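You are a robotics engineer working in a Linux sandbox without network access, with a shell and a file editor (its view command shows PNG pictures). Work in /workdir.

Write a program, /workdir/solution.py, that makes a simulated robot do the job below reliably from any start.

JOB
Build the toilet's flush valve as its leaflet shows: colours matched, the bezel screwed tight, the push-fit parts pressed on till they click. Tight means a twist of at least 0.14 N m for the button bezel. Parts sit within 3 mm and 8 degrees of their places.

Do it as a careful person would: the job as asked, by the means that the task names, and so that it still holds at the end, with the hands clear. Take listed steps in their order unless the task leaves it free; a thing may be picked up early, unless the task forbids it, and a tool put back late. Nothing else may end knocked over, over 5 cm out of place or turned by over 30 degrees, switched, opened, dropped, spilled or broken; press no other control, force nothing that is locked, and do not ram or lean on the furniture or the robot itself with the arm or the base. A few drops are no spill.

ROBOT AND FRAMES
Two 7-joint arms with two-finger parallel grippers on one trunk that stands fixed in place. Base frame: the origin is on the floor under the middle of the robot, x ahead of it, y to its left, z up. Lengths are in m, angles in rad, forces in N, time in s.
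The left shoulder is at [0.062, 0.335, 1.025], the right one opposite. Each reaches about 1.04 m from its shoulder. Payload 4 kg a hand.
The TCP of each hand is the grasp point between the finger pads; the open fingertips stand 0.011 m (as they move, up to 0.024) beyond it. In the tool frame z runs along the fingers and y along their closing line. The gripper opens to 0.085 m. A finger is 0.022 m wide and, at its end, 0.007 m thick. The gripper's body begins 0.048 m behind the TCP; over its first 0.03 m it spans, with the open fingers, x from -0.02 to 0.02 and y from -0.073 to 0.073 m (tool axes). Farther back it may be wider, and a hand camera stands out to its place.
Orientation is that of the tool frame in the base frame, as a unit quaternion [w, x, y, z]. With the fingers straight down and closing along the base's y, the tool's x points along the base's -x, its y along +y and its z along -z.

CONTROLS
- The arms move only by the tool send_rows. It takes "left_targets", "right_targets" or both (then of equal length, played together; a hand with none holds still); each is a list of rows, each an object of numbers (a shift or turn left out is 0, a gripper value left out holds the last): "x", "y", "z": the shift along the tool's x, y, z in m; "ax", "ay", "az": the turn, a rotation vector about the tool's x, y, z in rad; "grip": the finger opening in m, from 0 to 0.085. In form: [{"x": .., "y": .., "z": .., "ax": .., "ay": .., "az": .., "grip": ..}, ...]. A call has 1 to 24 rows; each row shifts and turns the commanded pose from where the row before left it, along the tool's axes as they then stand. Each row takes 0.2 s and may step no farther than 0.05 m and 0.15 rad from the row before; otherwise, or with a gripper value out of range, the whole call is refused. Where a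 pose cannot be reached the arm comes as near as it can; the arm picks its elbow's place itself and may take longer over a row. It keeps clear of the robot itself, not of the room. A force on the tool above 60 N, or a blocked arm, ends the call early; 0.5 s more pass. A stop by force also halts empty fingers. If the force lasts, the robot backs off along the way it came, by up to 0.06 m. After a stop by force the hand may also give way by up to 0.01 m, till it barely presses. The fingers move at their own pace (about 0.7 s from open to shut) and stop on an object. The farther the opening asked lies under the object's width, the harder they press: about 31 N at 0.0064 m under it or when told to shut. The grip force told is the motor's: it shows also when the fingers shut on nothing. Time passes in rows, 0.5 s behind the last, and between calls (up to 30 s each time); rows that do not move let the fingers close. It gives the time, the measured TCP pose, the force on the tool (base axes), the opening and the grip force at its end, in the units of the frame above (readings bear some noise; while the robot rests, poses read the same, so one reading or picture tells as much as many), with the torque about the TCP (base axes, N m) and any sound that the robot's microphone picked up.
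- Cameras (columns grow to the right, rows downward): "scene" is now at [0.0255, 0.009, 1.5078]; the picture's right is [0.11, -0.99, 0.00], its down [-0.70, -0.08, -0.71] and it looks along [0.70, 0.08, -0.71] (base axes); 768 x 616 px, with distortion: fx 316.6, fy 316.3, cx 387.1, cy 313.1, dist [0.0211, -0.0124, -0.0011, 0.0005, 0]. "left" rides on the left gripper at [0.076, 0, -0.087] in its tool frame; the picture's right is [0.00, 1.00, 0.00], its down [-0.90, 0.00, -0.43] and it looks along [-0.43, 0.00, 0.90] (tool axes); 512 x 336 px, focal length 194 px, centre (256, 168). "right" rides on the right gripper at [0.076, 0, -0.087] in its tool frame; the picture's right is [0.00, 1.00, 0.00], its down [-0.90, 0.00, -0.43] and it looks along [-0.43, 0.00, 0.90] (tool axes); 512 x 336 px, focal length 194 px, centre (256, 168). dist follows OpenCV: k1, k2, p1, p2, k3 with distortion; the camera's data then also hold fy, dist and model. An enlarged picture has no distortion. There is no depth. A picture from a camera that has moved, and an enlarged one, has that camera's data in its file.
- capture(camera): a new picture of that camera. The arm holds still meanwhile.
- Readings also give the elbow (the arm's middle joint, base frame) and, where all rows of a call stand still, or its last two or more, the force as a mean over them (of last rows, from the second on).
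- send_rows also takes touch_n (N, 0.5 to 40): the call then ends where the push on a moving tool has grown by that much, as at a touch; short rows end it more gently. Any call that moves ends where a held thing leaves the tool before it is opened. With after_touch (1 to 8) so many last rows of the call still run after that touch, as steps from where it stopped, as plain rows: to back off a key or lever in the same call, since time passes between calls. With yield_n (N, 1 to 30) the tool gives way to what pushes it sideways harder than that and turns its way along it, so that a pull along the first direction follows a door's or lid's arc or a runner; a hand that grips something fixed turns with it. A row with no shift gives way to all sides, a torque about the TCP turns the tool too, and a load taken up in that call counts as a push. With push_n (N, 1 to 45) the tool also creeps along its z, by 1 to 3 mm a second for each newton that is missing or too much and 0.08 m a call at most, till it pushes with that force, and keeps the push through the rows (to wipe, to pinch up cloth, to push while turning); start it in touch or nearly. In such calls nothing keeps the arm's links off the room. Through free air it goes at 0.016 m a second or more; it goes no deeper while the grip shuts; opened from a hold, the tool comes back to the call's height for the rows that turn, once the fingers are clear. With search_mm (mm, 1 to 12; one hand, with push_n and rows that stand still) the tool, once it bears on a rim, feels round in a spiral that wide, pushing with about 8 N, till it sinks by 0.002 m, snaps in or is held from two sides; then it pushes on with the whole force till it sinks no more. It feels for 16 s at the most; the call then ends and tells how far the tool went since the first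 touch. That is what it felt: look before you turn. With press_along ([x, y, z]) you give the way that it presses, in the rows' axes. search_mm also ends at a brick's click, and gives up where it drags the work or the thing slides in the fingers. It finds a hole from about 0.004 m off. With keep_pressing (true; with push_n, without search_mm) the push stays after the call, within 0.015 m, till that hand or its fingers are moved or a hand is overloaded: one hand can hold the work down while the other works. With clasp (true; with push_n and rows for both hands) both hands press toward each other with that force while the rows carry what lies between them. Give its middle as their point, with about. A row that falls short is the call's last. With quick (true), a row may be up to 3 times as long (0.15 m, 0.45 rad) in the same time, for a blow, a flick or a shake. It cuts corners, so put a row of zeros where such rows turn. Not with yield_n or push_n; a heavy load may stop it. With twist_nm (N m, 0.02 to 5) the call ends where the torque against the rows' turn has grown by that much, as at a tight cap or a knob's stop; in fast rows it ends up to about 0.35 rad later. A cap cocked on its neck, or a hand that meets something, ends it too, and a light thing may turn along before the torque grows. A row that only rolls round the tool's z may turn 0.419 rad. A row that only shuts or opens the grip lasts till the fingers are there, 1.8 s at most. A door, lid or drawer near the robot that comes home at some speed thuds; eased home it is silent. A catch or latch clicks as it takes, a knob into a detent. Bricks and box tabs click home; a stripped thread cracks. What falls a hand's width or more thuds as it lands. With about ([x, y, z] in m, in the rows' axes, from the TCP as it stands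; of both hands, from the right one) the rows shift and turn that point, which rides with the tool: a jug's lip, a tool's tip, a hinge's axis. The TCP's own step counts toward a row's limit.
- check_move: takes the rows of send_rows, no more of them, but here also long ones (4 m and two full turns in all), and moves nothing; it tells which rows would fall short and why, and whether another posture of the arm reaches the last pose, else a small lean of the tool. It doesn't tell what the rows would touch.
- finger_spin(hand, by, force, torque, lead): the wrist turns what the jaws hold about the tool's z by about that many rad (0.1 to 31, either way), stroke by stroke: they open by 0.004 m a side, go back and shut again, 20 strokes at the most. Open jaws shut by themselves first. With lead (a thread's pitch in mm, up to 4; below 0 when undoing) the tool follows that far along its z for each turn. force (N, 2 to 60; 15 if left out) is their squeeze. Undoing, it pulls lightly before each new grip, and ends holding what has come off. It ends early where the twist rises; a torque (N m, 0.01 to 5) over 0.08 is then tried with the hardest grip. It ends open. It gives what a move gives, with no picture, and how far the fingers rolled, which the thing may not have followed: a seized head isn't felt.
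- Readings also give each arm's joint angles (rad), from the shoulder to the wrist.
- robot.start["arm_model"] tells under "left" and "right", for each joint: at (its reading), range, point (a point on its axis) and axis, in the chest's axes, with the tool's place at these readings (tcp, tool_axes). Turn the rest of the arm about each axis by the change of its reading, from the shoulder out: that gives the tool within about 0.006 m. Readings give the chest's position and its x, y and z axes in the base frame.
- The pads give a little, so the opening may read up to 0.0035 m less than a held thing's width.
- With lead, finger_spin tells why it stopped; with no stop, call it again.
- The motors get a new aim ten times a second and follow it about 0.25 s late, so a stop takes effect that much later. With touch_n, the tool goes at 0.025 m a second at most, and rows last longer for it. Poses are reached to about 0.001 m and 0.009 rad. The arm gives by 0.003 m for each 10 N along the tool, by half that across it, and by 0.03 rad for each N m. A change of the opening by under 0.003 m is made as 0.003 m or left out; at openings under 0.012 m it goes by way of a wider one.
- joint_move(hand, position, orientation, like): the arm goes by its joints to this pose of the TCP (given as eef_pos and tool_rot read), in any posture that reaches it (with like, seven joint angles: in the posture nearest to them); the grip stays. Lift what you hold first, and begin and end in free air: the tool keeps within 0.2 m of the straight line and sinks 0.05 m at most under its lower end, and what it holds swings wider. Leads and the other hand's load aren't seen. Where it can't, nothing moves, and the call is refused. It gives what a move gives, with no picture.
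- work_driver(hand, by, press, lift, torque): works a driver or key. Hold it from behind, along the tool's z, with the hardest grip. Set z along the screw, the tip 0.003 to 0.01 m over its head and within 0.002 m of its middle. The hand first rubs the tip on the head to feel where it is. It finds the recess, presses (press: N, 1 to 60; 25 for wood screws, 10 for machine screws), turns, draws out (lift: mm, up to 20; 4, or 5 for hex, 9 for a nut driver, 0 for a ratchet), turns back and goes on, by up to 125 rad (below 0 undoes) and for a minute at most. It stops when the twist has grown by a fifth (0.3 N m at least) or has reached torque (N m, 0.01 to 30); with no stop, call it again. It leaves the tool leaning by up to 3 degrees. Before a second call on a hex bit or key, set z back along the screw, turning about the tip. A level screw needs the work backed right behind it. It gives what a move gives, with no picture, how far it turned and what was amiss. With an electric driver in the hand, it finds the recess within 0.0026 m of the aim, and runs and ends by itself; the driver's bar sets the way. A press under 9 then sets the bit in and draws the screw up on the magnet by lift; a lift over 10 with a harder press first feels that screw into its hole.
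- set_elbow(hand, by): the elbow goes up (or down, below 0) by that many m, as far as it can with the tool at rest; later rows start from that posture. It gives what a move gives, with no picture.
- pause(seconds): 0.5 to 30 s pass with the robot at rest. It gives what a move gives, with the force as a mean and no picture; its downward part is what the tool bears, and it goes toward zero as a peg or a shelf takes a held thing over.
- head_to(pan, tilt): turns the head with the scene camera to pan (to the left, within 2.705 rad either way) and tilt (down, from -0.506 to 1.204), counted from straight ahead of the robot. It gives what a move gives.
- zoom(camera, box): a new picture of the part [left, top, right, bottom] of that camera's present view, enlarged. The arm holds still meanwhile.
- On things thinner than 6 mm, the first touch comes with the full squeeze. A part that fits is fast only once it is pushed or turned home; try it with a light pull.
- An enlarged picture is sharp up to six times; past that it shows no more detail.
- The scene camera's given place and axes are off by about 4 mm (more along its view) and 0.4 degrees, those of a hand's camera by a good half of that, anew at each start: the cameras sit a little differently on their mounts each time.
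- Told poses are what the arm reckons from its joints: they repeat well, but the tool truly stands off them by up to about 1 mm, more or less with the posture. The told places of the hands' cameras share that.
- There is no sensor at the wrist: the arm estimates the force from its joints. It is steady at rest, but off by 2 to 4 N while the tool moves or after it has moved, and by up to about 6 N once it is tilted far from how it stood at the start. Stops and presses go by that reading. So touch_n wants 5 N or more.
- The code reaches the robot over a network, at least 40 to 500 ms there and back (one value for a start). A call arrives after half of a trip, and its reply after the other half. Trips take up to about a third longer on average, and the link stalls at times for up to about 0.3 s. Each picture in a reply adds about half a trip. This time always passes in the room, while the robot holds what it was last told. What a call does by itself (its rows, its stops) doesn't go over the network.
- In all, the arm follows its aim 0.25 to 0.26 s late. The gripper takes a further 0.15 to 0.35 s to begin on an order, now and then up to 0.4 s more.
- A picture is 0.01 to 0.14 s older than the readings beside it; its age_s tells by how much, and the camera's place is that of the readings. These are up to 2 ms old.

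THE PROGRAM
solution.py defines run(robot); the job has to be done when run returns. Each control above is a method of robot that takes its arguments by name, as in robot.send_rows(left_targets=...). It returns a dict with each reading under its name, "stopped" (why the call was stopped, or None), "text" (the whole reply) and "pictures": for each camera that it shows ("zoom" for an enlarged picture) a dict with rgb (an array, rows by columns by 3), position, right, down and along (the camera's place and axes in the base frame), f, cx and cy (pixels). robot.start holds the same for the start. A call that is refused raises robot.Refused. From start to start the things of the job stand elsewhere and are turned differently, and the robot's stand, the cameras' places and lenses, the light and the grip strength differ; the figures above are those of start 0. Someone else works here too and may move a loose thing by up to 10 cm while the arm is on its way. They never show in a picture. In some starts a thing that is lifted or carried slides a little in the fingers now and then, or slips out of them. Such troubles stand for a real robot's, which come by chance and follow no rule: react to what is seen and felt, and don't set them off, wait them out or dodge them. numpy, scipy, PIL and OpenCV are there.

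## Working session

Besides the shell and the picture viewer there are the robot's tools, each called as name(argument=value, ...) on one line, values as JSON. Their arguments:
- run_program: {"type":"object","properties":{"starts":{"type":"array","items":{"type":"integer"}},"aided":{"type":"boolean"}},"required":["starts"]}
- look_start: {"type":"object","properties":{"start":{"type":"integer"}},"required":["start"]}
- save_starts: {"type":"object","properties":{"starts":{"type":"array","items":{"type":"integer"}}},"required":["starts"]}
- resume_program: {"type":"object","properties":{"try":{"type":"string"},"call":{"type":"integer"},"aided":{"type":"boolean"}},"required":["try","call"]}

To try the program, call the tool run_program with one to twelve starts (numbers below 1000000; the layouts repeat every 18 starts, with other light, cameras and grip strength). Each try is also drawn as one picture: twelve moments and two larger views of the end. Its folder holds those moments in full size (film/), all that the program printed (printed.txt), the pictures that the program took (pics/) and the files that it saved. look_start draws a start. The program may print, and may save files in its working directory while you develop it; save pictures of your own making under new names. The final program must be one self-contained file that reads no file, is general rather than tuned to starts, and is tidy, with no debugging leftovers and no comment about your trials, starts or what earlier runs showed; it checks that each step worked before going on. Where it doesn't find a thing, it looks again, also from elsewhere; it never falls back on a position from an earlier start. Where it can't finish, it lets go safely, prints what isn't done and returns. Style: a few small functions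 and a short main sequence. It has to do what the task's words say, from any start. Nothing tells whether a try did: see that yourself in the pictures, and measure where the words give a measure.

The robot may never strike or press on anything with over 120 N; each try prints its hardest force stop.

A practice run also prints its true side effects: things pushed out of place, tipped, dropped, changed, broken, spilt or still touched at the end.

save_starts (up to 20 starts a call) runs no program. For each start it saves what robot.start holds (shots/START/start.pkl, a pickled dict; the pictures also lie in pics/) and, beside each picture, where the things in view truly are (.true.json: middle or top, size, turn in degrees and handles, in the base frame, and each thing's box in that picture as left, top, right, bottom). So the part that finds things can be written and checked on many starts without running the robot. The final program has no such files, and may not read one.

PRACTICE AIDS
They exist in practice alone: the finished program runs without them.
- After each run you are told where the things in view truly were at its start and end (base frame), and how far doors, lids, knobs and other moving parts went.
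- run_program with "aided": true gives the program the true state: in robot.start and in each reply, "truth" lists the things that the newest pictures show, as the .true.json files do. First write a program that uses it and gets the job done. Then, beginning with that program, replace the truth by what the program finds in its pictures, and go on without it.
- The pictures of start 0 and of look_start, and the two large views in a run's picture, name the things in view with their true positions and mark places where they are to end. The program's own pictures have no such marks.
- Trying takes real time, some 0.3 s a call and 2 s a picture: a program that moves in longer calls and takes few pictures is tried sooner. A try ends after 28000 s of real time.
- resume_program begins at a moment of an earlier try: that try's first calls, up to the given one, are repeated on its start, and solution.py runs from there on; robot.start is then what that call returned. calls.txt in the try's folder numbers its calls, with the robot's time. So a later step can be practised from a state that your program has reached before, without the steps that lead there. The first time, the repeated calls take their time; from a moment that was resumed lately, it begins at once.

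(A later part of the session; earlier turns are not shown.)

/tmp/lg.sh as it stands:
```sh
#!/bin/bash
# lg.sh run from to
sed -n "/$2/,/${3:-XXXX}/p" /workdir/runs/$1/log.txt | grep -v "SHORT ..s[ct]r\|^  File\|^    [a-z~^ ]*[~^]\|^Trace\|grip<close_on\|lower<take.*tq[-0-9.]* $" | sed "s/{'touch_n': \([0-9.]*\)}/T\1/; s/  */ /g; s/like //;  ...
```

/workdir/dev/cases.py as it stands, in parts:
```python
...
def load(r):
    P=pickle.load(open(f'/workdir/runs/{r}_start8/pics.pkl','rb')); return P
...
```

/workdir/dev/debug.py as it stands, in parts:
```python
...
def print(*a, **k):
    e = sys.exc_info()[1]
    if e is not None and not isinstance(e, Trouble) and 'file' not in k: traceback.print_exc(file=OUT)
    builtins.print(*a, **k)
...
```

```bash
cd /workdir && /tmp/lg.sh 053_start33 "== stop of the blue" "== tube" 170 | grep -v unwind; python - <<'E'
import pickle
L=pickle.load(open('/workdir/runs/053_start33/pics.pkl','rb'))
for p in L[-12:]:
    print([(t['centre'],t['tilt']) for t in p['truth'] if t['name']=='float stop'])
E
```

```text
== stop of the blue float call 691 cpu 1
 plan 11.8 right aim[-1.22 1.2 0. ] flaw 0.8 w0.016 
 pic0 look_over stop 0.75 moved [-0.7 0. -0. ] err[ 0.3 -0.8 -0.2] tilt 0.0/0
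 plan 11.8 right aim[-1.22 1.2 0. ] flaw 0.8 w0.016 
 pic1 look_over stop 0.69 moved [-0.1 0.1 -0. ] err[ 0.2 -0.6 -0.2] tilt 0.0/0
 pic2 see_load stop 0.53 moved [ 0.5 -0.7 0.4] err[ 0.7 -0.2 -0.8] tilt 51.8/49
 pic3 see_jig jig 0.54 moved [-0.3 -0.1 -0. ] err[ 0.3 -0.8 0.1] tilt 0.0/0 yaw -169.3/-169.0
 pic4 see_load stop 0.64 moved [ 0.3 -0.2 0. ] err[ 0.6 0.6 -1.3] tilt 0.4/3
 pic4 line_up jig 0.42 moved [ 0.7 0.1 -0. ] err[ 1. -0.7 0.1] tilt 0.0/0 yaw -169.3/-169.0
 slide_on seated z108.0 aim[ 1.24 1.25 -0. ] mouth 9
 [719] t1439 lower<slide_on T10 z108.4 w16.1 f[2.6 1. 4.3] 
 in: True off [0.1 0.6 0.4]
 [725] PRESS press_in_grip 6(2,-0)z-0.1 9(2,-0)z-0.3 12(3,0)z-0.6 15(0,-1)z-0.8 17(2,0)z-1.7SNAP 6(4,0)z-1.4
 pic5 see_jig jig 0.55 moved [-0.3 0.4 -0. ] err[ 0.7 -0.3 0.1] tilt 0.0/0 yaw -169.3/-169.0
 pic6 see_seated stop 0.70 moved [-0.3 -0.2 -0.5] err[ 0.4 0. -1.5] tilt 0.2/0
 rise -0.5
== stop of the green float call 732 cpu 13
 plan 5.0 left aim[-1.22 0.75 0. ] flaw 1.2 w0.016 
 pic7 look_over stop 0.76 moved [-0.3 0.5 0. ] err[ 0.3 -0.5 -0.2] tilt 0.0/0
 plan 5.0 left aim[-1.22 0.75 0. ] flaw 1.2 w0.016 
 pic8 look_over stop 0.85 moved [-0.1 -0.3 0. ] err[ 0.2 -0.8 -0.2] tilt 0.0/0
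 pic9 see_load stop 0.68 moved [-0.5 0.3 0.2] err[ 0.7 0.6 -1.3] tilt 35.1/34
 pic10 see_jig jig 0.63 moved [ 0.1 -0.1 -0. ] err[ 0.8 -0.4 0.1] tilt 0.0/0 yaw -169.4/-169.0
 pic11 see_load stop 0.67 moved [-0.3 -0.3 -0. ] err[-0.3 -0.3 -0.9] tilt 1.0/1
 pic11 line_up jig 0.64 moved [-0.9 0. 0. ] err[-0.1 -0.4 0.1] tilt 0.0/0 yaw -169.4/-169.0
 slide_on seated z116.7 aim[-1.21 0.75 -0. ] mouth 9
 [759] t1520 lower<slide_on T10 z117.4 w16.1 f[0.1 1.5 3.4] 
 in: True off [ 0.2 -0.4 0.7]
 [764] PRESS press_in_grip 6(-1,2)z-0.1 9(-1,2)z-0.1 12(-1,2)z-0.2 14(-2,2)z-1.2SNAP 3(0,1)z-1.1
 pic12 see_jig jig 0.60 moved [ 0.6 -0.7 0. ] err[ 0.5 -1.1 0.1] tilt 0.0/0 yaw -169.6/-169.0
 pic13 see_seated stop 0.75 moved [-0.2 0.6 -0.3] err[ 0.1 -0.4 -1.3] tilt 0.4/0
 rise -0.3
== tube call 771 cpu 21
[([0.781, 0.152, 0.923], 0), ([0.791, 0.097, 0.923], 0)]
[([0.781, 0.152, 0.923], 0), ([0.791, 0.097, 0.923], 0)]
[([0.781, 0.152, 0.923], 0), ([0.791, 0.097, 0.923], 0)]
[([0.781, 0.152, 0.923], 0), ([0.791, 0.097, 0.923], 0)]
[([0.781, 0.152, 0.923], 0), ([0.791, 0.097, 0.923], 0)]
[([0.781, 0.152, 0.923], 0), ([0.791, 0.097, 0.923], 0)]
[([0.781, 0.152, 0.923], 0), ([0.791, 0.097, 0.923], 0)]
[([0.781, 0.152, 0.923], 0), ([0.791, 0.097, 0.923], 0)]
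[([0.781, 0.152, 0.923], 0), ([0.791, 0.097, 0.923], 0)]
[([0.781, 0.152, 0.923], 0), ([0.791, 0.097, 0.923], 0)]
[([0.781, 0.152, 0.923], 0), ([0.791, 0.097, 0.923], 0)]
[([0.781, 0.152, 0.923], 0), ([0.791, 0.097, 0.923], 0)]
```

```bash
cd /workdir; cp -r dev/p dev/p_054; wc -l dev/p/*.py; cat dev/p/70_steps.py
```

```text
   85 dev/p/00_head.py
  166 dev/p/10_shapes.py
   98 dev/p/15_tables.py
  221 dev/p/20_views.py
  105 dev/p/25_survey.py
   36 dev/p/27_find.py
   61 dev/p/30_hand.py
  202 dev/p/40_arm.py
  112 dev/p/50_terrain.py
  171 dev/p/60_bench.py
  391 dev/p/70_steps.py
 1648 total


# ------------------------------------------------------------------------------------- looking

def summit(thing):
    """The point on an upright thing's axis that is level with its top."""
    return thing.pose[:3, 3] * [1, 1, 0] + UP * thing.cloud()[:, 2].max()


def hovering(terrain, arm, poses, spot):
    """The poses, raised clear of everything and slanted about that spot where they would be out of reach."""
    poses = [arm.in_reach(pose, spot) for pose in terrain.clear_over(poses, arm.cloud())]
    return terrain.clear_over(np.array(poses), arm.cloud())


def viewpoint(bench, arm, wanted, thing, spot):
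    """Of these poses, raised clear, a near one from which the camera sees much of the thing round that spot."""
    poses, seen = hovering(bench.terrain(), arm, wanted, spot), []
    for pose in poses:
        screens = [Thing(hand_blocks(arm.opening), pose), *bench.things(thing)]
        screens += [arm.load.at(pose @ arm.load.pose)] if arm.load else []
        points, _ = thing.edges((pose @ arm.camera)[:3, 3], screens)
        ahead = local(pose @ arm.camera, points)
        shown = (np.abs(ahead[:, :2]) < ahead[:, 2:] * [1.1, 0.7]).all(1)
        seen.append(np.sum(shown * np.exp(-np.linalg.norm(points - spot, axis=1) / 0.015)))
    far = distance(poses @ arm.camera, frame(spot)) + 0.7 * distance(poses, frame(spot))
    slant = np.linalg.norm((poses - wanted)[:, :3, 2], axis=1)
    costs = far / 0.08 - np.log(np.array(seen) + 0.1) + 2 * arm.strain(poses) ** 4 + 5 * slant
    return poses[np.argmin(costs + bench.whim(len(poses)))]


def look_over(bench, step, plan, gap):
    """Hovers over a loose part and measures where it is."""
    arm, part = plan.arm, bench.loose[step]
    hover = bench.terrain().clear_over(part.pose @ plan.tool, hand_cloud(plan.grasp.width, plan.grasp.width + PLAY))
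    bench.travel(arm, arm.in_reach(raised(hover, gap)) if gap else hover)
    arm.grip(plan.grasp.width + PLAY)
    view, about = arm.look(part.cloud(), 14 * MM), frame(part.middle, turn(UP * heading(part.pose[:3, 2])))
    guesses, spans = [part], [7, 7, 0, 0, 0, 10 * (step.part == "head")]
    if tilt(part.pose) > 0.01:
        below, spans = bench.terrain(part), [7, 7, 4, 0, 5, 10]
        guesses += [below.settled(part.moved(np.radians([0, 0, 0, 0, tip, 0]), about)) for tip in (-10, -5, 5, 10)]
    likely, found = best_fit(guesses, view, spans, bench.things(part), about)
    if likely < (0.28 if len(guesses) > 1 else 0.35):
        bench.missed.append(part)
        raise Trouble("it is not where it was seen")
    bench.loose[step] = found


def line_up(bench, arm, step):
    """Measures the load and what it goes onto in the same pictures. Gives the tool's pose with the part seated."""
    def seated():
        seat = bench.seat(step).pose
        return seat @ best_spin(bench, arm, step, raised(seat, step.slides * MM)) @ np.linalg.inv(arm.load.pose)

    def beside(tool):
        return shifted(tool, np.outer(np.linspace(-0.06, 0.06, 9), unit(np.cross(tool[:3, 1], UP))))

    top = summit(bench.valve())
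    bench.travel(arm, hovering(bench.terrain(), arm, arm.vantage(top, 0.28, arm.spin(seated()), 0.4)[None], top)[0])
    arm.see_load(arm.look(arm.held.cloud()))
    bench.see_jig(arm.look(bench.fittings()), [arm.held])
    for _ in range(3):
        onto, mouth = bench.built[step.onto], bench.seat(step).pose[:3, 3] + UP * step.mouth * MM
        bench.travel(arm, viewpoint(bench, arm, beside(raised(seated(), (step.mouth + 10) * MM)), onto, mouth))
        near = onto.cloud()[np.linalg.norm(onto.cloud() - mouth, axis=1) < max(arm.width * 0.7, 0.02)]
        view = arm.look(np.concatenate([arm.held.cloud(), near]), 6 * MM)
        arm.see_load(view)
        spans = [3, 3, 0, 0, 0, 10 * (step.onto == "head")]
        likely, onto = best_fit([onto], view, spans, [arm.held, *bench.things(onto)])
        if likely < 0.1:
            raise Trouble("its seat does not show")
        bench.note(step.onto, onto)
        if tilt(arm.held.pose) < 0.05:
            break
    return seated()


def inspect(bench, step):
    """Looks at a step's part, from up to three sides. Gives how high over its seat it is."""
    top = summit(bench.built.setdefault(step.name, bench.seat(step)))
    arm = min(bench.arms, key=lambda arm: distance(arm.pose, frame(top)))
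    axes = arm.vantage(top, 0.2, np.clip(arm.spin(arm.pose), -1.2, 1.2), 0.4)[:3, :3]
    poses = arm.with_eye_at(top + ring(0.1, 0.15, np.arange(12) * np.pi / 6), axes)
    for doubt in 1, 2, 3:
        bench.travel(arm, viewpoint(bench, arm, poses, bench.built[step.name], top))
        expected = bench.built.pop(step.name)
        with suppress(Trouble):
            bench.see_jig(arm.look(bench.fittings()), [expected])
            return see_seated(bench, arm, step, doubt)
        bench.built[step.name] = expected
        poses = poses[np.argsort(distance(poses, arm.pose))[3:]]
    del bench.built[step.name]
    raise Trouble("it is not on the jig")


def see_seated(bench, arm, step, doubt):
    seat, gap = bench.seat(step), max(3, step.mouth / 8)
    guesses = [seat.at(raised(seat.pose, rise * MM)) for rise in np.arange(0, step.mouth + 1, gap)]
    view = arm.look(np.concatenate([guesses[0].cloud(), guesses[-1].cloud()]))
    spans = [1 + doubt / 2, 1 + doubt / 2, gap * 0.7, 3 * doubt, 3 * doubt, 15 * (step.part == "head")]
    likely, part = best_fit(guesses, view, spans, bench.things())
    if likely < 0.42:
        raise Trouble("it does not show on its seat")
    rise = part.middle[2] - seat.middle[2]
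    bench.built[step.name] = part.at(frame(seat.pose[:3, 3] + UP * rise * (rise > SEATED),
                                           turn(UP * heading(part.pose[:3, 0]))))
    return rise


def watch_head(bench, arm, doubt):
    """Looks through the bezel at the head: up to twice the doubt clockwise from where it was, then all round."""
    head, screens = bench.built["head"], [bench.built["bezel"]]
    views = [arm.look(screens[0].cloud(), 6 * MM)]
    for angles, span in ([doubt], np.degrees(doubt) + 8), (np.arange(12) * np.pi / 6, 18):
        for angle in angles:
            seen = locate(head.at(head.pose @ frame(axes=turn(-UP * angle))), views, [4, 4, 0, 0, 0, span], screens)
            if likeness(seen, views, screens) > 0.38:
                return bench.note("head", seen)
    raise Trouble("the head does not show under it")


# ------------------------------------------------------------------------------------ handling

def take(bench, step):
    """Takes up a step's part. Gives the plan by which it is held."""
    for gap in 0.05, 0:
        plan = bench.plan(step)
        look_over(bench, step, plan, gap)
    arm, part = plan.arm, bench.loose[step]
    goal = part.pose @ plan.tool
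    arm.go(raised(goal, arm.pose[2, 3] - goal[2, 3] - 3 * MM))
    if arm.lower(goal) > 2.5 * MM:
        raise Trouble("something is in the fingers' way")
    arm.close_on(bench.loose.pop(step), plan.grasp.width)
    arm.go(raised(arm.pose, 0.035), step=0.01)
    return plan


def best_spin(bench, arm, step, pose):
    """The turn about its axis with which the load is best put at that pose."""
    hold = np.linalg.inv(arm.load.pose)
    costs = efforts([arm], [Grasp(hold, arm.width, 0)], pose, bench.terrain(), 0.04)[0, 0]
    costs += 0.3 * Rotation.from_matrix((np.linalg.inv(arm.pose) @ pose @ SPINS @ hold)[:, :3, :3]).magnitude()
    spin = 0 if step.part == "head" else costs.argmin()
    if not np.isfinite(costs[spin]):
        raise Trouble("it sits badly in the fingers")
    return SPINS[spin]


def slide_on(bench, arm, step, seated):
    """Lowers the load into or over the mouth, trying round it as well. Tells whether it entered."""
    dip = bench.terrain().depths(seated[None], hand_cloud(arm.width, arm.width + PLAY))[0, 2]
    end = -2 * MM if step.click else np.clip(dip + 2 * MM, THREAD + 2 * MM if step.part == "bezel" else MM, step.slides * MM)
    bench.travel(arm, raised(seated, (step.mouth + 10) * MM))
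    for miss in np.zeros(3), *ring(1.2 * MM, 0, np.arange(6) * np.pi / 3):
        for rise in 7, 4.5, 2:
            arm.go(raised(shifted(seated, miss), (step.mouth + rise) * MM))
        arm.lower(raised(shifted(seated, miss), end), 10 if step.click else 6)
        arm.check_grip()
        depth = seated[2, 3] + step.mouth * MM - arm.pose[2, 3]
        if depth > 2.5 * MM:
            return True
        arm.go(raised(arm.pose, 6 * MM))
        if depth < -3.5 * MM:
            break
    return False


def withdraw(bench, arm):
    """Raises the hand straight up, till it is over what it held."""
    arm.go(bench.terrain().clear_over(raised(arm.pose, 0.02), arm.cloud()), step=0.015)


def press_in_grip(bench, arm, step):
    """Presses a push fit till it clicks or slides through the fingers. Tells whether to let go."""
    if step.click and bench.link.clicks < 1:
        arm.press(step.click, 3 * MM + np.ptp(arm.held.cloud()[:, 2]) / 6)
    if step.wobbly and bench.link.clicks < 1:
        withdraw(bench, arm)
        return False
    return True


def put(bench, arm, step):
    """Puts the load on its seat."""
    if not any(slide_on(bench, arm, step, line_up(bench, arm, step)) and press_in_grip(bench, arm, step)
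               for _ in range(3)):
        raise Trouble("it does not go on")
    arm.let_go()
    bench.built[step.name] = bench.seat(step)
    withdraw(bench, arm)


def set_down(bench, arm, step, pose):
    """Leaves the load in a tray, at that pose."""
    goal = pose @ np.linalg.inv(arm.load.pose)
    bench.travel(arm, bench.terrain().clear_over(raised(goal, 0.02), arm.cloud()))
    arm.lower(goal)
    bench.loose[step] = arm.load.at(pose)
    arm.let_go()
    withdraw(bench, arm)


def press_on_top(bench, step):
    """Presses a part home with the fingertips on its top."""
    part = bench.built[step.name]
    tip, top = fingertip(step.fingers * MM), local(part.pose, part.cloud(2 * MM))[:, 2].max()
    options = [Grasp(frame(UP * (top + 5 * MM) - aim(0, lean) @ [-11 * MM * np.sign(lean), 0, tip], aim(0, lean)),
                     step.fingers * MM, 2 * abs(lean)) for lean in np.arange(-9, 10) / 10]
    costs = efforts(bench.arms, options, part.pose, bench.terrain(part), 0.02)
    arm, grasp, spin = np.unravel_index(costs.argmin(), costs.shape)
    arm, goal = bench.arms[arm], part.pose @ SPINS[spin] @ options[grasp].tool
    bench.travel(arm, bench.terrain().clear_over(raised(goal, 0.02), arm.cloud()))
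    arm.grip(step.fingers * MM)
    arm.go(raised(goal, 8 * MM))
    arm.lower(raised(goal, -10 * MM))
    arm.press(step.click or 12, (step.mouth + 5) * MM)
    withdraw(bench, arm)


def screw_grasp(bench, seat):
    """An arm, and its tool's pose relative to the bezel's seat, from which it can turn by a quarter."""
    options = grasps("bezel")
    costs = efforts(bench.arms, options, seat, bench.terrain(bench.built["bezel"]), 0.04)
    costs = np.max([np.roll(costs, shift, -1) for shift in range(10)], 0)
    costs += [[3 * np.arccos(-grasp.tool[2, 2])] for grasp in options]
    if not np.isfinite(costs.min()):
        raise Trouble("it cannot be turned within reach")
    arm, grasp, spin = np.unravel_index(costs.argmin(), costs.shape)
    return bench.arms[arm], SPINS[spin] @ options[grasp].tool, options[grasp].width


def stroke(bench, arm, hold, free):
    """Turns the gripped bezel by up to a quarter turn. Gives the angle, and whether the bezel is tight.

    The wrist cannot feel so small a twist. But a head that is clicked in gives way only at well over
    the twist that is asked, so the bezel is tight once the head goes along with it. Past the angle
    that is sure to be free, the hand turns only as far at a time as the head may go.
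    """
    done = 0
    while done < np.pi / 2 - 0.07 and bench.link.clicks >= 0:
        before = bench.head_offset()
        room = (before + HEAD_LIMIT) % (2 * np.pi) - 0.03
        by = min(np.pi / 2 - done, max(free - done, room, 0.07))
        if not arm.follow(arc(hold, 0, by)):
            raise Trouble(f"the hand was stopped: {arm.reply['stopped']}")
        done += by
        watch_head(bench, arm, by / 2 * (done > free + 0.01))
        if -HEAD_LIMIT < bench.head_offset() < 0 and wrap(before - bench.head_offset()) > 0.4 * by:
            return done, bench.link.clicks >= 0
    return done, False


def arc(hold, begin, end):
    """The tool's poses as it turns clockwise about the z axis."""
    return frame(axes=turn(np.outer(np.linspace(begin, end, int(abs(end - begin) / 0.1) + 2), -UP))) @ hold


def screw(bench, step):
    """Screws the bezel tight, bearing down a little so that the jig stands fast."""
    def over_seat():
        return frame(bench.seat(step).pose[:3, 3] + 3 * MM * UP)

    free = (min(inspect(bench, step), THREAD) - 1.2 * MM) / PITCH * 2 * np.pi
    arm, hold, width = screw_grasp(bench, over_seat())
    bench.travel(arm, raised(over_seat() @ hold, 0.035))
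    arm.grip(width + 2 * PLAY)
    arm.lower(over_seat() @ hold)
    watch_head(bench, arm, 0)
    offsets = [bench.head_offset()]
    for _ in range(24):
        arm.go(over_seat() @ hold)
        arm.grip(width - 8 * MM)
        if abs(arm.opening - width) > 4.5 * MM:
            raise Trouble("the fingers do not hold it")
        arm.follow(np.array([hold, raised(hold, -3 * MM)]))
        done, tight = stroke(bench, arm, hold, free)
        arm.grip(width + 2 * PLAY)
        offsets.append(bench.head_offset())
        free -= done
        if bench.link.clicks < 0:
            raise Trouble("the head has come loose")
        if tight and np.ptp(np.unwrap(offsets)) > 0.35:
            raise Trouble("the head went far round, and the jig may have turned along")
        if tight:
            return withdraw(bench, arm)
        arm.go(*over_seat() @ arc(hold, done, 0)[1:])
    raise Trouble("it does not get tight")


# ------------------------------------------------------------------------------------- the job

def fetch(bench, step):
    """Brings a step's part onto its seat, by way of a stopover where no one grip will do."""
    for _ in range(3):
        for arm in bench.arms:
            bench.park(arm)
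        plan = take(bench, step)
        if plan.stopover is None:
            return put(bench, plan.arm, step)
        set_down(bench, plan.arm, step, plan.stopover @ best_spin(bench, plan.arm, step, plan.stopover))
    raise Trouble("no grip brings it to its seat")


def do(bench, step):
    """Carries out a step and checks it."""
    if step.name not in bench.built:
        fetch(bench, step)
    if step.part == "bezel":
        if bench.link.clicks < 0:
            inspect(bench, step)
            press_on_top(bench, next(each for each in STEPS if each.name == step.onto))
            bench.link.clicks = 0
        screw(bench, step)
    rise = inspect(bench, step)
    if step.part != "bezel" and (rise > SEATED or bench.link.clicks < bool(step.click)):
        press_on_top(bench, step)
        rise = inspect(bench, step)
    if rise > SEATED:
        raise Trouble("it is not down on its seat")


def clear_away(bench, step):
    """Leaves in a tray whatever is still held, and brings the hands to rest."""
    for arm in sorted((arm for arm in bench.arms if not arm.at_rest), key=lambda arm: arm.pose[2, 3]):
        if not arm.load:
            arm.grip(arm.opening + PLAY)
        with suppress(Trouble):
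            withdraw(bench, arm)
        if arm.load:
            put_back(bench, arm, step)
        bench.park(arm)


def put_back(bench, arm, step):
    """Sets the load down wherever that is easiest: standing or lying if the grip allows, else as it is held."""
    terrain, hold = bench.terrain(), Grasp(np.linalg.inv(arm.load.pose), arm.width, 0)
    askew = resting(arm.load.shapes, arm.held.pose[:3, :3], 0).pose
    options = [(pose, 0) for pose in bench.stopovers(step.part, arm.held, terrain)]
    options += [(shifted(askew, spot), 8) for tray in bench.trays for spot in terrain.roomy_spots(tray)]
    costs = np.array([efforts([arm], [hold], pose, terrain, 0.04)[0, 0] + extra for pose, extra in options])
    option, spin = np.unravel_index((costs + bench.whim(*costs.shape)).argmin(), costs.shape)
    set_down(bench, arm, step, options[option][0] @ SPINS[spin])


def look_again(bench, step):
    """After a mishap: finds the jig and every loose part anew, and sees whether the step's part is on the jig."""
    clear_away(bench, step)
    views = bench.sweep()
    bench.built.pop(step.name, None)
    bench.find_jig_again(views)
    with suppress(Trouble):
        inspect(bench, step)
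    bench.take_stock(views)


def persist(bench, name, action, recovery=None):
    """Tries an action till it has worked, a few times at most. Tells whether it did."""
    for bench.mishaps in range(8):
        try:
            if bench.mishaps and recovery:
                recovery()
            action()
            return True
        except Exception as trouble:
            print(f"{name}: {trouble}")
    return False


def let_go_here(arm):
    """The last resort: sets the load down on whatever lies under it."""
    above = arm.pose
    arm.move(raised(above, -0.3), step=3 * MM, touch_n=6)
    arm.let_go()
    arm.move(above)


def run(robot):
    bench, step = Bench(robot), STEPS[0]
    going = persist(bench, "looking round", bench.get_acquainted)
    while going and bench.todo:
        step, bench.link.clicks = bench.todo[0], 0
        going = persist(bench, step.name, partial(do, bench, step), partial(look_again, bench, step))
        if going:
            bench.todo.pop(0)
    persist(bench, "clearing away", partial(clear_away, bench, step))
    for arm in bench.arms:
        if arm.load:
            let_go_here(arm)
    print(f"Not done: {', '.join(step.name for step in bench.todo)}." if bench.todo else "The valve is built.")
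```

```bash
cd /workdir; python dev/mk.py; wc -l solution.py; grep -n "==" runs/050_start84/log.txt | head -30; cat dev/mk.py; cat dev/debug.py
```

```text
91698 []
1797 solution.py
6:== washer call 106 cpu 58
23:== piston call 138 cpu 66
40:== cage call 171 cpu 76
59:== head call 211 cpu 86
77:== bezel call 251 cpu 96
105:== bezel call 381 cpu 139
119:== bezel call 476 cpu 175
154:== blue rod call 623 cpu 180
171:== green rod call 656 cpu 188
188:== large button call 689 cpu 196
206:== small button call 726 cpu 205
223:== blue float call 760 cpu 213
240:== green float call 795 cpu 223
258:== green float call 891 cpu 264
277:== green float call 984 cpu 303
291:== green float call 1072 cpu 340
306:== green float call 1159 cpu 379
323:== green float call 1247 cpu 418
339:== green float call 1338 cpu 453
356:== green float call 1429 cpu 486
# usage: mk.py [run:call ...] [extra.py ...]  -> dev build, with states for resuming
import sys,glob,pickle,base64,zlib
src=''.join(open(f).read() for f in sorted(glob.glob('/workdir/dev/p/*.py')))+open('/workdir/dev/debug.py').read()
R={}
for a in sys.argv[1:]:
    if ':' in a:
        d,c=a.split(':'); c=int(c); S=pickle.load(open(f'/workdir/runs/{d}/states.pkl','rb'))
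        t=float([l for l in open(f'/workdir/runs/{d}/calls.txt') if l.split()[0]==str(c)][0].split()[1])
        import numpy as np
        def plain(x):
            if isinstance(x,dict): return {k:plain(v) for k,v in x.items()}
            if isinstance(x,(list,tuple)): return [plain(v) for v in x]
            return x.tolist() if isinstance(x,(np.ndarray,np.generic)) else x
        R[t]=(c,plain(S[c]),S['unknown'].tobytes())
src+=f"\nimport base64,zlib\nRESUME.update(pickle.loads(zlib.decompress(base64.b64decode({base64.b64encode(zlib.compress(pickle.dumps(R),9))!r}))))\n"
for a in sys.argv[1:]:
    if a.endswith('.py'): src+='\n'+open(a).read()
open('/workdir/solution.py','w').write(src); compile(src,'s','exec'); print(len(src),list(R))


import pickle, time, sys, traceback
LOG = []; TAG = ['']; TRUTH = {}; B = [None]; OUT = open('log.txt', 'w')
NAMES={'washer':'seal washer','piston':'lift piston','cage':'valve cage','head':'valve head','bezel':'button bezel','blue rod':'blue push rod','green rod':'green push rod','large button':'large flush button','small button':'small flush button','blue float':'blue float','green float':'green float','stop':'float stop','tube':'overflow tube','funnel':'overflow funnel'}
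np.set_printoptions(suppress=True, linewidth=200)
def say(*a): print(*a, file=OUT, flush=True)
def caller(depth=2):
    f = sys._getframe(depth); names = []
    while f and len(names) < 4:
        if f.f_code.co_name not in ('send', '_send', 'follow', '_follow', 'move', 'go', '<genexpr>', '<listcomp>', '<lambda>', 'w', 'zoom', 'look', '__call__'): names.append(f.f_code.co_name)
        f = f.f_back
    return names
_View = View.__init__
def _init(self, picture, mount, hand):
    _View(self, picture, mount, hand)
    if hand is None: return
    f = sys._getframe(1); arm = f.f_locals['self']
    self.index = len(LOG); self.truth = f.f_locals['picture'].get('truth')
    d = dict(picture, tool=hand.pose, hand=arm.side, width=arm.opening, kind=caller(), truth=self.truth, mount=mount.copy(), tag=TAG[0], time=arm.reply['time_s'], fits=[])
    d['rgb'] = cv2.imencode('.jpg', picture['rgb'], [1, 97])[1] if len(LOG) >= 28 else picture['rgb']
    LOG.append(d)
View.__init__ = _init
def extra(r):
    return re.sub(r'stopped in row (\d+).*?as was asked.*?got', r'TOUCH row \1', extra0(r))
def extra0(r):
    return ' | '.join(l for l in r['text'].split('\n') if l and 'joints allow' not in l and not any(l.startswith(a) for a in ('left_', 'right_', 'chest', 'head pan', 'time_s')))
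def kind(thing): return next((k for k, v in SHAPES.items() if v is thing.shapes), 'jig' if thing.shapes[0] is JIG[0] else '?')
def versus(thing, truth):
    k = kind(thing); ts = [t for t in truth or [] if t['name'] == NAMES.get(k, 'flush valve outlet')]
    if not ts: return ''
    if k == 'jig': thing = Thing(JIG, thing.pose)
    h = local(thing.pose, thing.cloud(MM))[:, 2].max(); c = carry(thing.pose, [0, 0, h / 2]); t = min(ts, key=lambda t: np.linalg.norm(c - t['centre']))
    return f"err{((c - t['centre']) * 1e3).round(1)} tilt {np.degrees(tilt(thing.pose)):.1f}/{t['tilt']}" + (f" yaw {np.degrees(heading(thing.pose[:3, 0])):.1f}/{t['yaw']}" if k in ('head', 'jig') else '')
_locate = locate
def locate(guess, views, spans, screens=(), about=None):
    r = _locate(guess, views, spans, screens, about)
    if caller()[0] not in ('find', 'best_fit'): note(guess, r, views, screens, likeness(r, views, screens))
    return r
def note(guess, r, views, screens, l):
    v = views[-1]; LOG[v.index]['fits'].append((kind(r), guess.pose, r.pose, [(kind(s), s.pose) for s in screens]))
    if 'watch_head' not in caller()[:2] or l < 0.45: say(f"    pic{v.index} {caller()[1]} {kind(r)} like {l:.2f} moved {((r.middle - guess.middle) * 1e3).round(1)} {versus(r, v.truth)}")
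_send = Arm.send
def send(self, rows, **k):
    ok = _send(self, rows, **k); N[0] += 1; c = caller(); t = extra(self.reply)
    if TRACE: TRACE[0].append((self.read('ft_force'), self.pose[2, 3], ''.join(re.findall('heard: ([a-z, ]*)', t)).upper())); return ok
    if k or not ok or 'heard' in t or c[:2] == ['grip', 'close_on']:
        say(f"    [{CALLS[0]}] t{self.reply['time_s']:.0f} {'<'.join(c[:2])} {k if k and 'press_along' not in k else ''} z{(self.pose[2, 3] - (B[0].floor or 0)) * 1e3:.1f} w{self.opening * 1e3:.1f} f{self.read('ft_force').round(1)} tq{self.read('wrist_torque')[2]:.2f} {t[:260]}")
    return ok
Arm.send = send; N = [0]; CALLS = [0]
_follow = Arm.follow
def follow(self, poses, **k):
    ok = _follow(self, poses, **k); e = (self.pose - poses[-1])[:3, 3] * 1e3
    if ok and 400 > np.linalg.norm(e) > 5 and not k and caller()[0] not in ('screw', 'stroke', 'press'): say('    SHORT', caller()[:2], self.side, e.round(1), self.strain(poses).max().round(2), self.read('joint angles'), extra(self.reply)[:300])
    return ok
Arm.follow = follow
_plan = Bench.plan
def plan(self, step):
    p = _plan(self, step); say(f"  plan {p.cost:.1f} {p.arm.side} aim{aim_angles((self.loose[step].pose @ p.tool)[:3, :3]).round(2)} flaw {p.grasp.flaw:.1f} w{p.grasp.width} {'RELAY' if p.stopover is not None else ''}"); return p
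Bench.plan = plan
_slide = slide_on
def slide_on(bench, arm, step, seated):
    say(f"  slide_on seated z{(seated[2, 3] - bench.floor) * 1e3:.1f} aim{aim_angles(seated[:3, :3]).round(2)} mouth {step.mouth}"); r = _slide(bench, arm, step, seated)
    say(f"  in: {r} off {((arm.pose - seated)[:3, 3] * 1e3).round(1)}"); return r
_inspect = inspect
def inspect(bench, step):
    r = _inspect(bench, step); say(f"  rise {r * 1e3:.1f}"); return r
_watch = watch_head
def watch_head(bench, arm, doubt):
    turned, free = sys._getframe(1).f_locals.get('by', 0), doubt == 0; _watch(bench, arm, doubt); T = {t['name']: t['yaw'] for t in LOG[-1]['truth'] or []}
    say(f"    turn {np.degrees(turned):.0f} {'free' if free else ''} offset {np.degrees(bench.head_offset()):.1f} true {[T.get(n) for n in ('button bezel', 'valve head', 'flush valve outlet')]} f{arm.read('ft_force').round(0)}")
_best = best_fit
def best_fit(guesses, view, spans, screens=(), about=None, trust=0.85):
    l, r = _best(guesses, view, spans, screens, about, trust); note(guesses[0], r, [view], screens, l); return l, r
_ti = Trouble.__init__
def _tinit(self, *a): _ti(self, *a); say('  TROUBLE', CALLS[0], caller()[:3], *a)
Trouble.__init__ = _tinit
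_stock = Bench.take_stock
def stock(b, views):
    _stock(b, views); truth = [t for v in views for t in v.truth or []]; bad = []
    for s in b.todo:
        if s.name in b.built: continue
        v = versus(b.loose[s], truth) if s in b.loose else 'MISSING'
        if v == 'MISSING' or v and np.abs(np.array(v[4:v.index(']')].split(), float)).max() > 4 or tilt(b.loose[s].pose) > .1: bad.append(f'{s.name} {v}')
    say('  stock', versus(b.built['jig'], truth), bad); dump(b)
Bench.take_stock = stock
_do = do
def do(bench, step):
    TAG[0] = step.name; B[0] = bench; say(f"== {step.name} call {CALLS[0]} cpu {time.process_time():.0f}"); dump(bench); _do(bench, step)
def dump(b):
    STATES[CALLS[0]] = dict(todo=[STEPS.index(s) for s in b.todo], built={k: (kind(t), t.pose) for k, t in b.built.items()}, loose={STEPS.index(s): t.pose for s, t in b.loose.items()},
        trays=[t.pose for t in b.trays], floor=b.floor, mounts=[a.mount.copy() for a in b.arms])
    STATES['unknown'] = np.uint8(np.minimum(b.unknown * 4, 255))
STATES = {}
_Bench = Bench.__init__
def _binit(self, robot): B[0] = self; self.floor = None; _Bench(self, robot)
Bench.__init__ = _binit
class Counting:
    def __init__(self, robot): self.r = robot
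    def __getattr__(self, n):
        a = getattr(self.r, n)
        if n in ('start', 'Refused'): return a
        def w(**k):
            CALLS[0] += 1; r = a(**k)
            if n != 'send_rows' and 'heard' in r['text']: say('    ', n, re.findall('heard:.*', r['text']))
            return r
        return w
RESUME = {}
import builtins
def print(*a, **k):
    e = sys.exc_info()[1]
    if e is not None and not isinstance(e, Trouble) and 'file' not in k: traceback.print_exc(file=OUT)
    builtins.print(*a, **k)
_unwind = Arm.unwind
def unwind(self):
    q = self.read('joint angles'); _unwind(self)
    if np.abs(q - self.POSTURE).max() > 0.8 or np.abs(self.read('joint angles') - self.POSTURE).max() > 0.25: say('    unwind', self.side, q.round(1), self.read('joint angles').round(1), self.pose[:3, 3].round(3))
Arm.unwind = unwind
_acq = Bench.get_acquainted
def acq(b):
    t = b.link.robot.start['time_s']
    if t < 1: return _acq(b)
    c, s, u = RESUME[min(RESUME, key=lambda k: abs(k - t))]; CALLS[0] += c; A = np.array
    b.todo = [STEPS[i] for i in s['todo']]; b.floor = s['floor']
    b.built = {k: Thing(JIG if n == 'jig' else SHAPES[n], A(p)) for k, (n, p) in s['built'].items()}
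    b.loose = {STEPS[i]: Thing(SHAPES[STEPS[i].part], A(p)) for i, p in s['loose'].items()}
    b.trays = [Thing(t, A(p)) for t, p in zip(TRAYS, s['trays'])]
    b.unknown = np.frombuffer(u, np.uint8).reshape(Terrain.SHAPE).astype(np.float32) / 4
    for a, m in zip(b.arms, s['mounts']): a.mount[:] = m
Bench.get_acquainted = acq
_run = run
def _alarm(*a): raise RuntimeError('watchdog')
def run(robot):
    import signal, resource
    resource.setrlimit(resource.RLIMIT_DATA, (1100 << 20, 1100 << 20))
    try: signal.signal(signal.SIGALRM, _alarm); signal.alarm(3600)
    except ValueError: pass
    try: _run(Counting(robot))
    except Exception: traceback.print_exc(file=OUT); print(traceback.format_exc()[-120:])
    OUT.flush(); pickle.dump(LOG, open('pics.pkl', 'wb')); pickle.dump(STATES, open('states.pkl', 'wb')); print('MB', resource.getrusage(0).ru_maxrss >> 10, 'cpu', round(time.process_time()), 'pics', len(LOG), 'last', TAG[0])

_press = Arm.press
def press(self, force, depth):
    TRACE[:] = [[]]; p0 = self.pose; c = caller()[0]; _press(self, force, depth); t = TRACE.pop()
    say(f"    [{CALLS[0]}] PRESS {c} " + ' '.join(f"{f[2]:.0f}({f[0]:.0f},{f[1]:.0f})z{(z - p0[2, 3]) * 1e3:.1f}{s}" for f, z, s in t))
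Arm.press = press; TRACE = []
```

run_program(starts=[84,102,33,103,104], aided=true)

```text
start 84: the program ran to its end; ended at 1579 s after 840 calls; force stops 0; side effects: none; picture: runs/054_start84/film.png
truly, at the start (base frame, m): flush valve outlet middle [0.515, -0.033, 0.876], turned -129.0 degrees; seal washer middle [0.478, 0.187, 0.843], turned -91.0 degrees; lift piston middle [0.566, 0.248, 0.873], turned -42.0 degrees; blue float middle [0.574, -0.386, 0.854], turned -90.0 degrees; blue push rod middle [0.524, -0.397, 0.852], turned 40.0 degrees; green float middle [0.518, -0.24, 0.843], turned 100.0 degrees; green push rod middle [0.448, -0.415, 0.852], turned -109.0 degrees; valve cage middle [0.582, 0.356, 0.882], turned -91.0 degrees; valve head middle [0.48, 0.357, 0.849], turned -91.0 degrees; button bezel middle [0.479, 0.272, 0.841], turned -91.0 degrees; overflow tube middle [0.58, 0.186, 0.879], turned -91.0 degrees; overflow funnel middle [0.463, -0.23, 0.846], turned 86.0 degrees; float stop middle [0.526, -0.354, 0.838], turned -57.0 degrees; float stop middle [0.46, -0.367, 0.838], turned -39.0 degrees; large flush button middle [0.523, -0.507, 0.842], turned 0.0 degrees; small flush button middle [0.457, -0.502, 0.842], turned 165.0 degrees
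truly, at the end (base frame, m): flush valve outlet middle [0.515, -0.032, 0.876], turned -129.0 degrees; seal washer middle [0.516, -0.032, 0.86], turned -79.0 degrees; lift piston middle [0.515, -0.032, 0.904], turned -40.0 degrees; blue float middle [0.581, 0.005, 0.88], turned -115.0 degrees; blue push rod middle [0.523, -0.024, 0.976], turned 47.0 degrees; green float middle [0.537, 0.041, 0.873], turned 179.0 degrees; valve cage middle [0.515, -0.032, 0.908], turned -93.0 degrees; valve head middle [0.515, -0.032, 0.967], turned -132.0 degrees; button bezel middle [0.515, -0.032, 0.979], turned -117.0 degrees; overflow tube middle [0.465, -0.095, 0.906], turned -69.0 degrees; overflow funnel middle [0.465, -0.095, 0.959], turned 62.0 degrees; float stop middle [0.537, 0.04, 0.923], turned -138.0 degrees; float stop middle [0.581, 0.005, 0.923], turned -73.0 degrees; large flush button middle [0.523, -0.024, 0.994], turned 101.0 degrees; small flush button middle [0.507, -0.041, 0.994], turned 137.0 degrees; valve fittings tray middle [0.515, -0.396, 0.84], turned -89.0 degrees
The valve is built.
MB 485 cpu 270 pics 173 last funnel

start 102: the program ran to its end; ended at 1426 s after 830 calls; force stops 0; side effects: none; picture: runs/054_start102/film.png
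truly, at the start (base frame, m): flush valve outlet middle [0.515, -0.033, 0.876], turned -129.0 degrees; seal washer middle [0.478, 0.187, 0.843], turned -91.0 degrees; lift piston middle [0.566, 0.248, 0.873], turned -42.0 degrees; blue float middle [0.574, -0.386, 0.854], turned -90.0 degrees; blue push rod middle [0.524, -0.396, 0.852], turned 40.0 degrees; green float middle [0.518, -0.24, 0.843], turned 100.0 degrees; green push rod middle [0.448, -0.415, 0.852], turned -109.0 degrees; valve cage middle [0.582, 0.356, 0.882], turned -91.0 degrees; valve head middle [0.48, 0.357, 0.849], turned -91.0 degrees; button bezel middle [0.479, 0.272, 0.841], turned -91.0 degrees; overflow tube middle [0.58, 0.186, 0.879], turned -91.0 degrees; overflow funnel middle [0.463, -0.23, 0.846], turned 86.0 degrees; float stop middle [0.526, -0.353, 0.838], turned -57.0 degrees; float stop middle [0.46, -0.367, 0.838], turned -39.0 degrees; large flush button middle [0.523, -0.507, 0.842], turned 0.0 degrees; small flush button middle [0.457, -0.502, 0.842], turned 165.0 degrees
truly, at the end (base frame, m): flush valve outlet middle [0.515, -0.033, 0.876], turned -129.0 degrees; seal washer middle [0.515, -0.032, 0.86], turned -79.0 degrees; lift piston middle [0.515, -0.032, 0.904], turned -70.0 degrees; blue float middle [0.581, 0.004, 0.88], turned -146.0 degrees; blue push rod middle [0.522, -0.024, 0.976], turned 129.0 degrees; green float middle [0.536, 0.04, 0.873], turned 26.0 degrees; green push rod middle [0.507, -0.043, 0.976], turned -103.0 degrees; valve cage middle [0.515, -0.033, 0.908], turned -92.0 degrees; valve head middle [0.516, -0.033, 0.967], turned -131.0 degrees; button bezel middle [0.516, -0.033, 0.979], turned -117.0 degrees; overflow tube middle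 [0.465, -0.095, 0.906], turned -79.0 degrees; overflow funnel middle [0.465, -0.095, 0.959], turned 129.0 degrees; float stop middle [0.537, 0.039, 0.923], turned 57.0 degrees; float stop middle [0.581, 0.004, 0.923], turned -74.0 degrees; large flush button middle [0.522, -0.024, 0.994], turned 131.0 degrees; small flush button middle [0.507, -0.043, 0.994], turned 137.0 degrees
The valve is built.
MB 482 cpu 268 pics 170 last funnel

start 33: the program ran to its end; ended at 1974 s after 947 calls; force stops 0; side effects: none; picture: runs/054_start33/film.png
truly, at the start (base frame, m): flush valve outlet middle [0.717, 0.112, 0.876], turned -169.0 degrees; seal washer middle [0.663, 0.368, 0.843], turned -91.0 degrees; lift piston middle [0.766, 0.452, 0.873], turned -91.0 degrees; blue float middle [0.714, -0.168, 0.854], turned 178.0 degrees; blue push rod middle [0.729, -0.307, 0.852], turned -77.0 degrees; green float middle [0.693, -0.11, 0.847], turned -88.0 degrees; green push rod middle [0.615, -0.253, 0.852], turned -86.0 degrees; valve cage middle [0.768, 0.537, 0.882], turned -91.0 degrees; valve head middle [0.666, 0.538, 0.849], turned -91.0 degrees; button bezel middle [0.664, 0.453, 0.841], turned -91.0 degrees; overflow tube middle [0.765, 0.367, 0.879], turned -91.0 degrees; overflow funnel middle [0.757, -0.106, 0.85], turned -88.0 degrees; float stop middle [0.673, -0.042, 0.834], turned -5.0 degrees; float stop middle [0.649, -0.17, 0.838], turned -44.0 degrees; large flush button middle [0.684, -0.297, 0.842], turned 70.0 degrees; small flush button middle [0.744, -0.257, 0.842], turned 158.0 degrees
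truly, at the end (base frame, m): flush valve outlet middle [0.717, 0.112, 0.876], turned -169.0 degrees; lift piston middle [0.718, 0.111, 0.904], turned -112.0 degrees; blue float middle [0.791, 0.097, 0.88], turned 120.0 degrees; blue push rod middle [0.727, 0.113, 0.976], turned -15.0 degrees; green float middle [0.781, 0.153, 0.873], turned -161.0 degrees; green push rod middle [0.705, 0.11, 0.976], turned -41.0 degrees; valve cage middle [0.717, 0.112, 0.908], turned -97.0 degrees; valve head middle [0.717, 0.112, 0.967], turned -174.0 degrees; button bezel middle [0.717, 0.112, 0.979], turned -60.0 degrees; overflow tube middle [0.639, 0.097, 0.906], turned -89.0 degrees; overflow funnel middle [0.639, 0.097, 0.959], turned -86.0 degrees; float stop middle [0.791, 0.097, 0.923], turned 110.0 degrees; large flush button middle [0.727, 0.113, 0.994], turned 161.0 degrees; small flush button middle [0.705, 0.11, 0.994], turned -131.0 degrees
cage: it is not where it was seen
The valve is built.
MB 537 cpu 326 pics 200 last funnel

start 103: the program ran to its end; ended at 1533 s after 883 calls; force stops 0; side effects: none; picture: runs/054_start103/film.png
truly, at the start (base frame, m): flush valve outlet middle [0.661, 0.098, 0.876], turned -174.0 degrees; seal washer middle [0.631, 0.324, 0.843], turned -87.0 degrees; lift piston middle [0.702, 0.39, 0.873], turned 102.0 degrees; blue float middle [0.667, -0.083, 0.85], turned 108.0 degrees; blue push rod middle [0.637, -0.247, 0.852], turned 159.0 degrees; green float middle [0.597, -0.086, 0.843], turned 178.0 degrees; green push rod middle [0.691, -0.295, 0.852], turned -143.0 degrees; valve cage middle [0.723, 0.5, 0.882], turned -87.0 degrees; valve head middle [0.63, 0.511, 0.849], turned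 -83.0 degrees; button bezel middle [0.613, 0.411, 0.841], turned -85.0 degrees; overflow tube middle [0.733, 0.33, 0.879], turned -87.0 degrees; overflow funnel middle [0.691, -0.222, 0.85], turned 176.0 degrees; float stop middle [0.595, -0.141, 0.838], turned -24.0 degrees; float stop middle [0.629, -0.205, 0.838], turned 46.0 degrees; large flush button middle [0.582, -0.283, 0.842], turned 22.0 degrees; small flush button middle [0.582, -0.183, 0.842], turned 62.0 degrees
truly, at the end (base frame, m): flush valve outlet middle [0.661, 0.097, 0.876], turned -174.0 degrees; seal washer middle [0.661, 0.097, 0.86], turned 178.0 degrees; lift piston middle [0.66, 0.097, 0.904], turned 100.0 degrees; blue float middle [0.733, 0.077, 0.88], turned 97.0 degrees; blue push rod middle [0.671, 0.098, 0.976], turned -120.0 degrees; green float middle [0.728, 0.133, 0.873], turned 174.0 degrees; green push rod middle [0.648, 0.095, 0.976], turned -99.0 degrees; valve cage middle [0.661, 0.097, 0.908], turned -95.0 degrees; valve head middle [0.661, 0.097, 0.967], turned -176.0 degrees; button bezel middle [0.661, 0.097, 0.979], turned -76.0 degrees; overflow tube middle [0.581, 0.089, 0.906], turned -91.0 degrees; overflow funnel middle [0.581, 0.089, 0.959], turned -122.0 degrees; float stop middle [0.733, 0.076, 0.923], turned 121.0 degrees; float stop middle [0.728, 0.132, 0.923], turned 57.0 degrees; large flush button middle [0.671, 0.098, 0.994], turned 8.0 degrees; small flush button middle [0.648, 0.095, 0.994], turned 68.0 degrees
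The valve is built.
MB 481 cpu 261 pics 180 last funnel

start 104: the program ran to its end; ended at 1741 s after 1021 calls; force stops 0; side effects: none; picture: runs/054_start104/film.png
truly, at the start (base frame, m): flush valve outlet middle [0.679, -0.079, 0.876], turned 127.0 degrees; seal washer middle [0.599, 0.167, 0.843], turned -96.0 degrees; lift piston middle [0.709, 0.241, 0.873], turned -96.0 degrees; blue float middle [0.716, -0.376, 0.854], turned -18.0 degrees; blue push rod middle [0.75, -0.483, 0.852], turned -33.0 degrees; green float middle [0.653, -0.321, 0.847], turned -10.0 degrees; green push rod middle [0.746, -0.423, 0.852], turned 156.0 degrees; valve cage middle [0.718, 0.326, 0.882], turned -96.0 degrees; valve head middle [0.616, 0.336, 0.849], turned -96.0 degrees; button bezel middle [0.608, 0.251, 0.841], turned -96.0 degrees; overflow tube middle [0.677, 0.146, 0.879], turned -39.0 degrees; overflow funnel middle [0.724, -0.298, 0.85], turned -90.0 degrees; float stop middle [0.71, -0.245, 0.834], turned 37.0 degrees; float stop middle [0.601, -0.246, 0.834], turned 157.0 degrees; large flush button middle [0.607, -0.473, 0.842], turned 165.0 degrees; small flush button middle [0.676, -0.505, 0.842], turned 167.0 degrees
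truly, at the end (base frame, m): flush valve outlet middle [0.679, -0.079, 0.876], turned 127.0 degrees; seal washer middle [0.679, -0.08, 0.86], turned -96.0 degrees; lift piston middle [0.679, -0.08, 0.904], turned -175.0 degrees; blue float middle [0.698, -0.152, 0.88], turned 18.0 degrees; blue push rod middle [0.685, -0.088, 0.976], turned -17.0 degrees; green float middle [0.743, -0.119, 0.873], turned 132.0 degrees; green push rod middle [0.671, -0.068, 0.976], turned -144.0 degrees; valve cage middle [0.679, -0.079, 0.908], turned -162.0 degrees; valve head middle [0.678, -0.079, 0.967], turned 123.0 degrees; button bezel middle [0.678, -0.079, 0.979], turned 162.0 degrees; overflow tube middle [0.631, -0.015, 0.906], turned -42.0 degrees; overflow funnel middle [0.631, -0.015, 0.959], turned -53.0 degrees; float stop middle [0.698, -0.152, 0.923], turned 22.0 degrees; float stop middle [0.743, -0.119, 0.923], turned 144.0 degrees; large flush button middle [0.685, -0.088, 0.994], turned -148.0 degrees; small flush button middle [0.671, -0.068, 0.994], turned -126.0 degrees
blue float: it is not where it was seen
The valve is built.
MB 591 cpu 320 pics 228 last funnel
```

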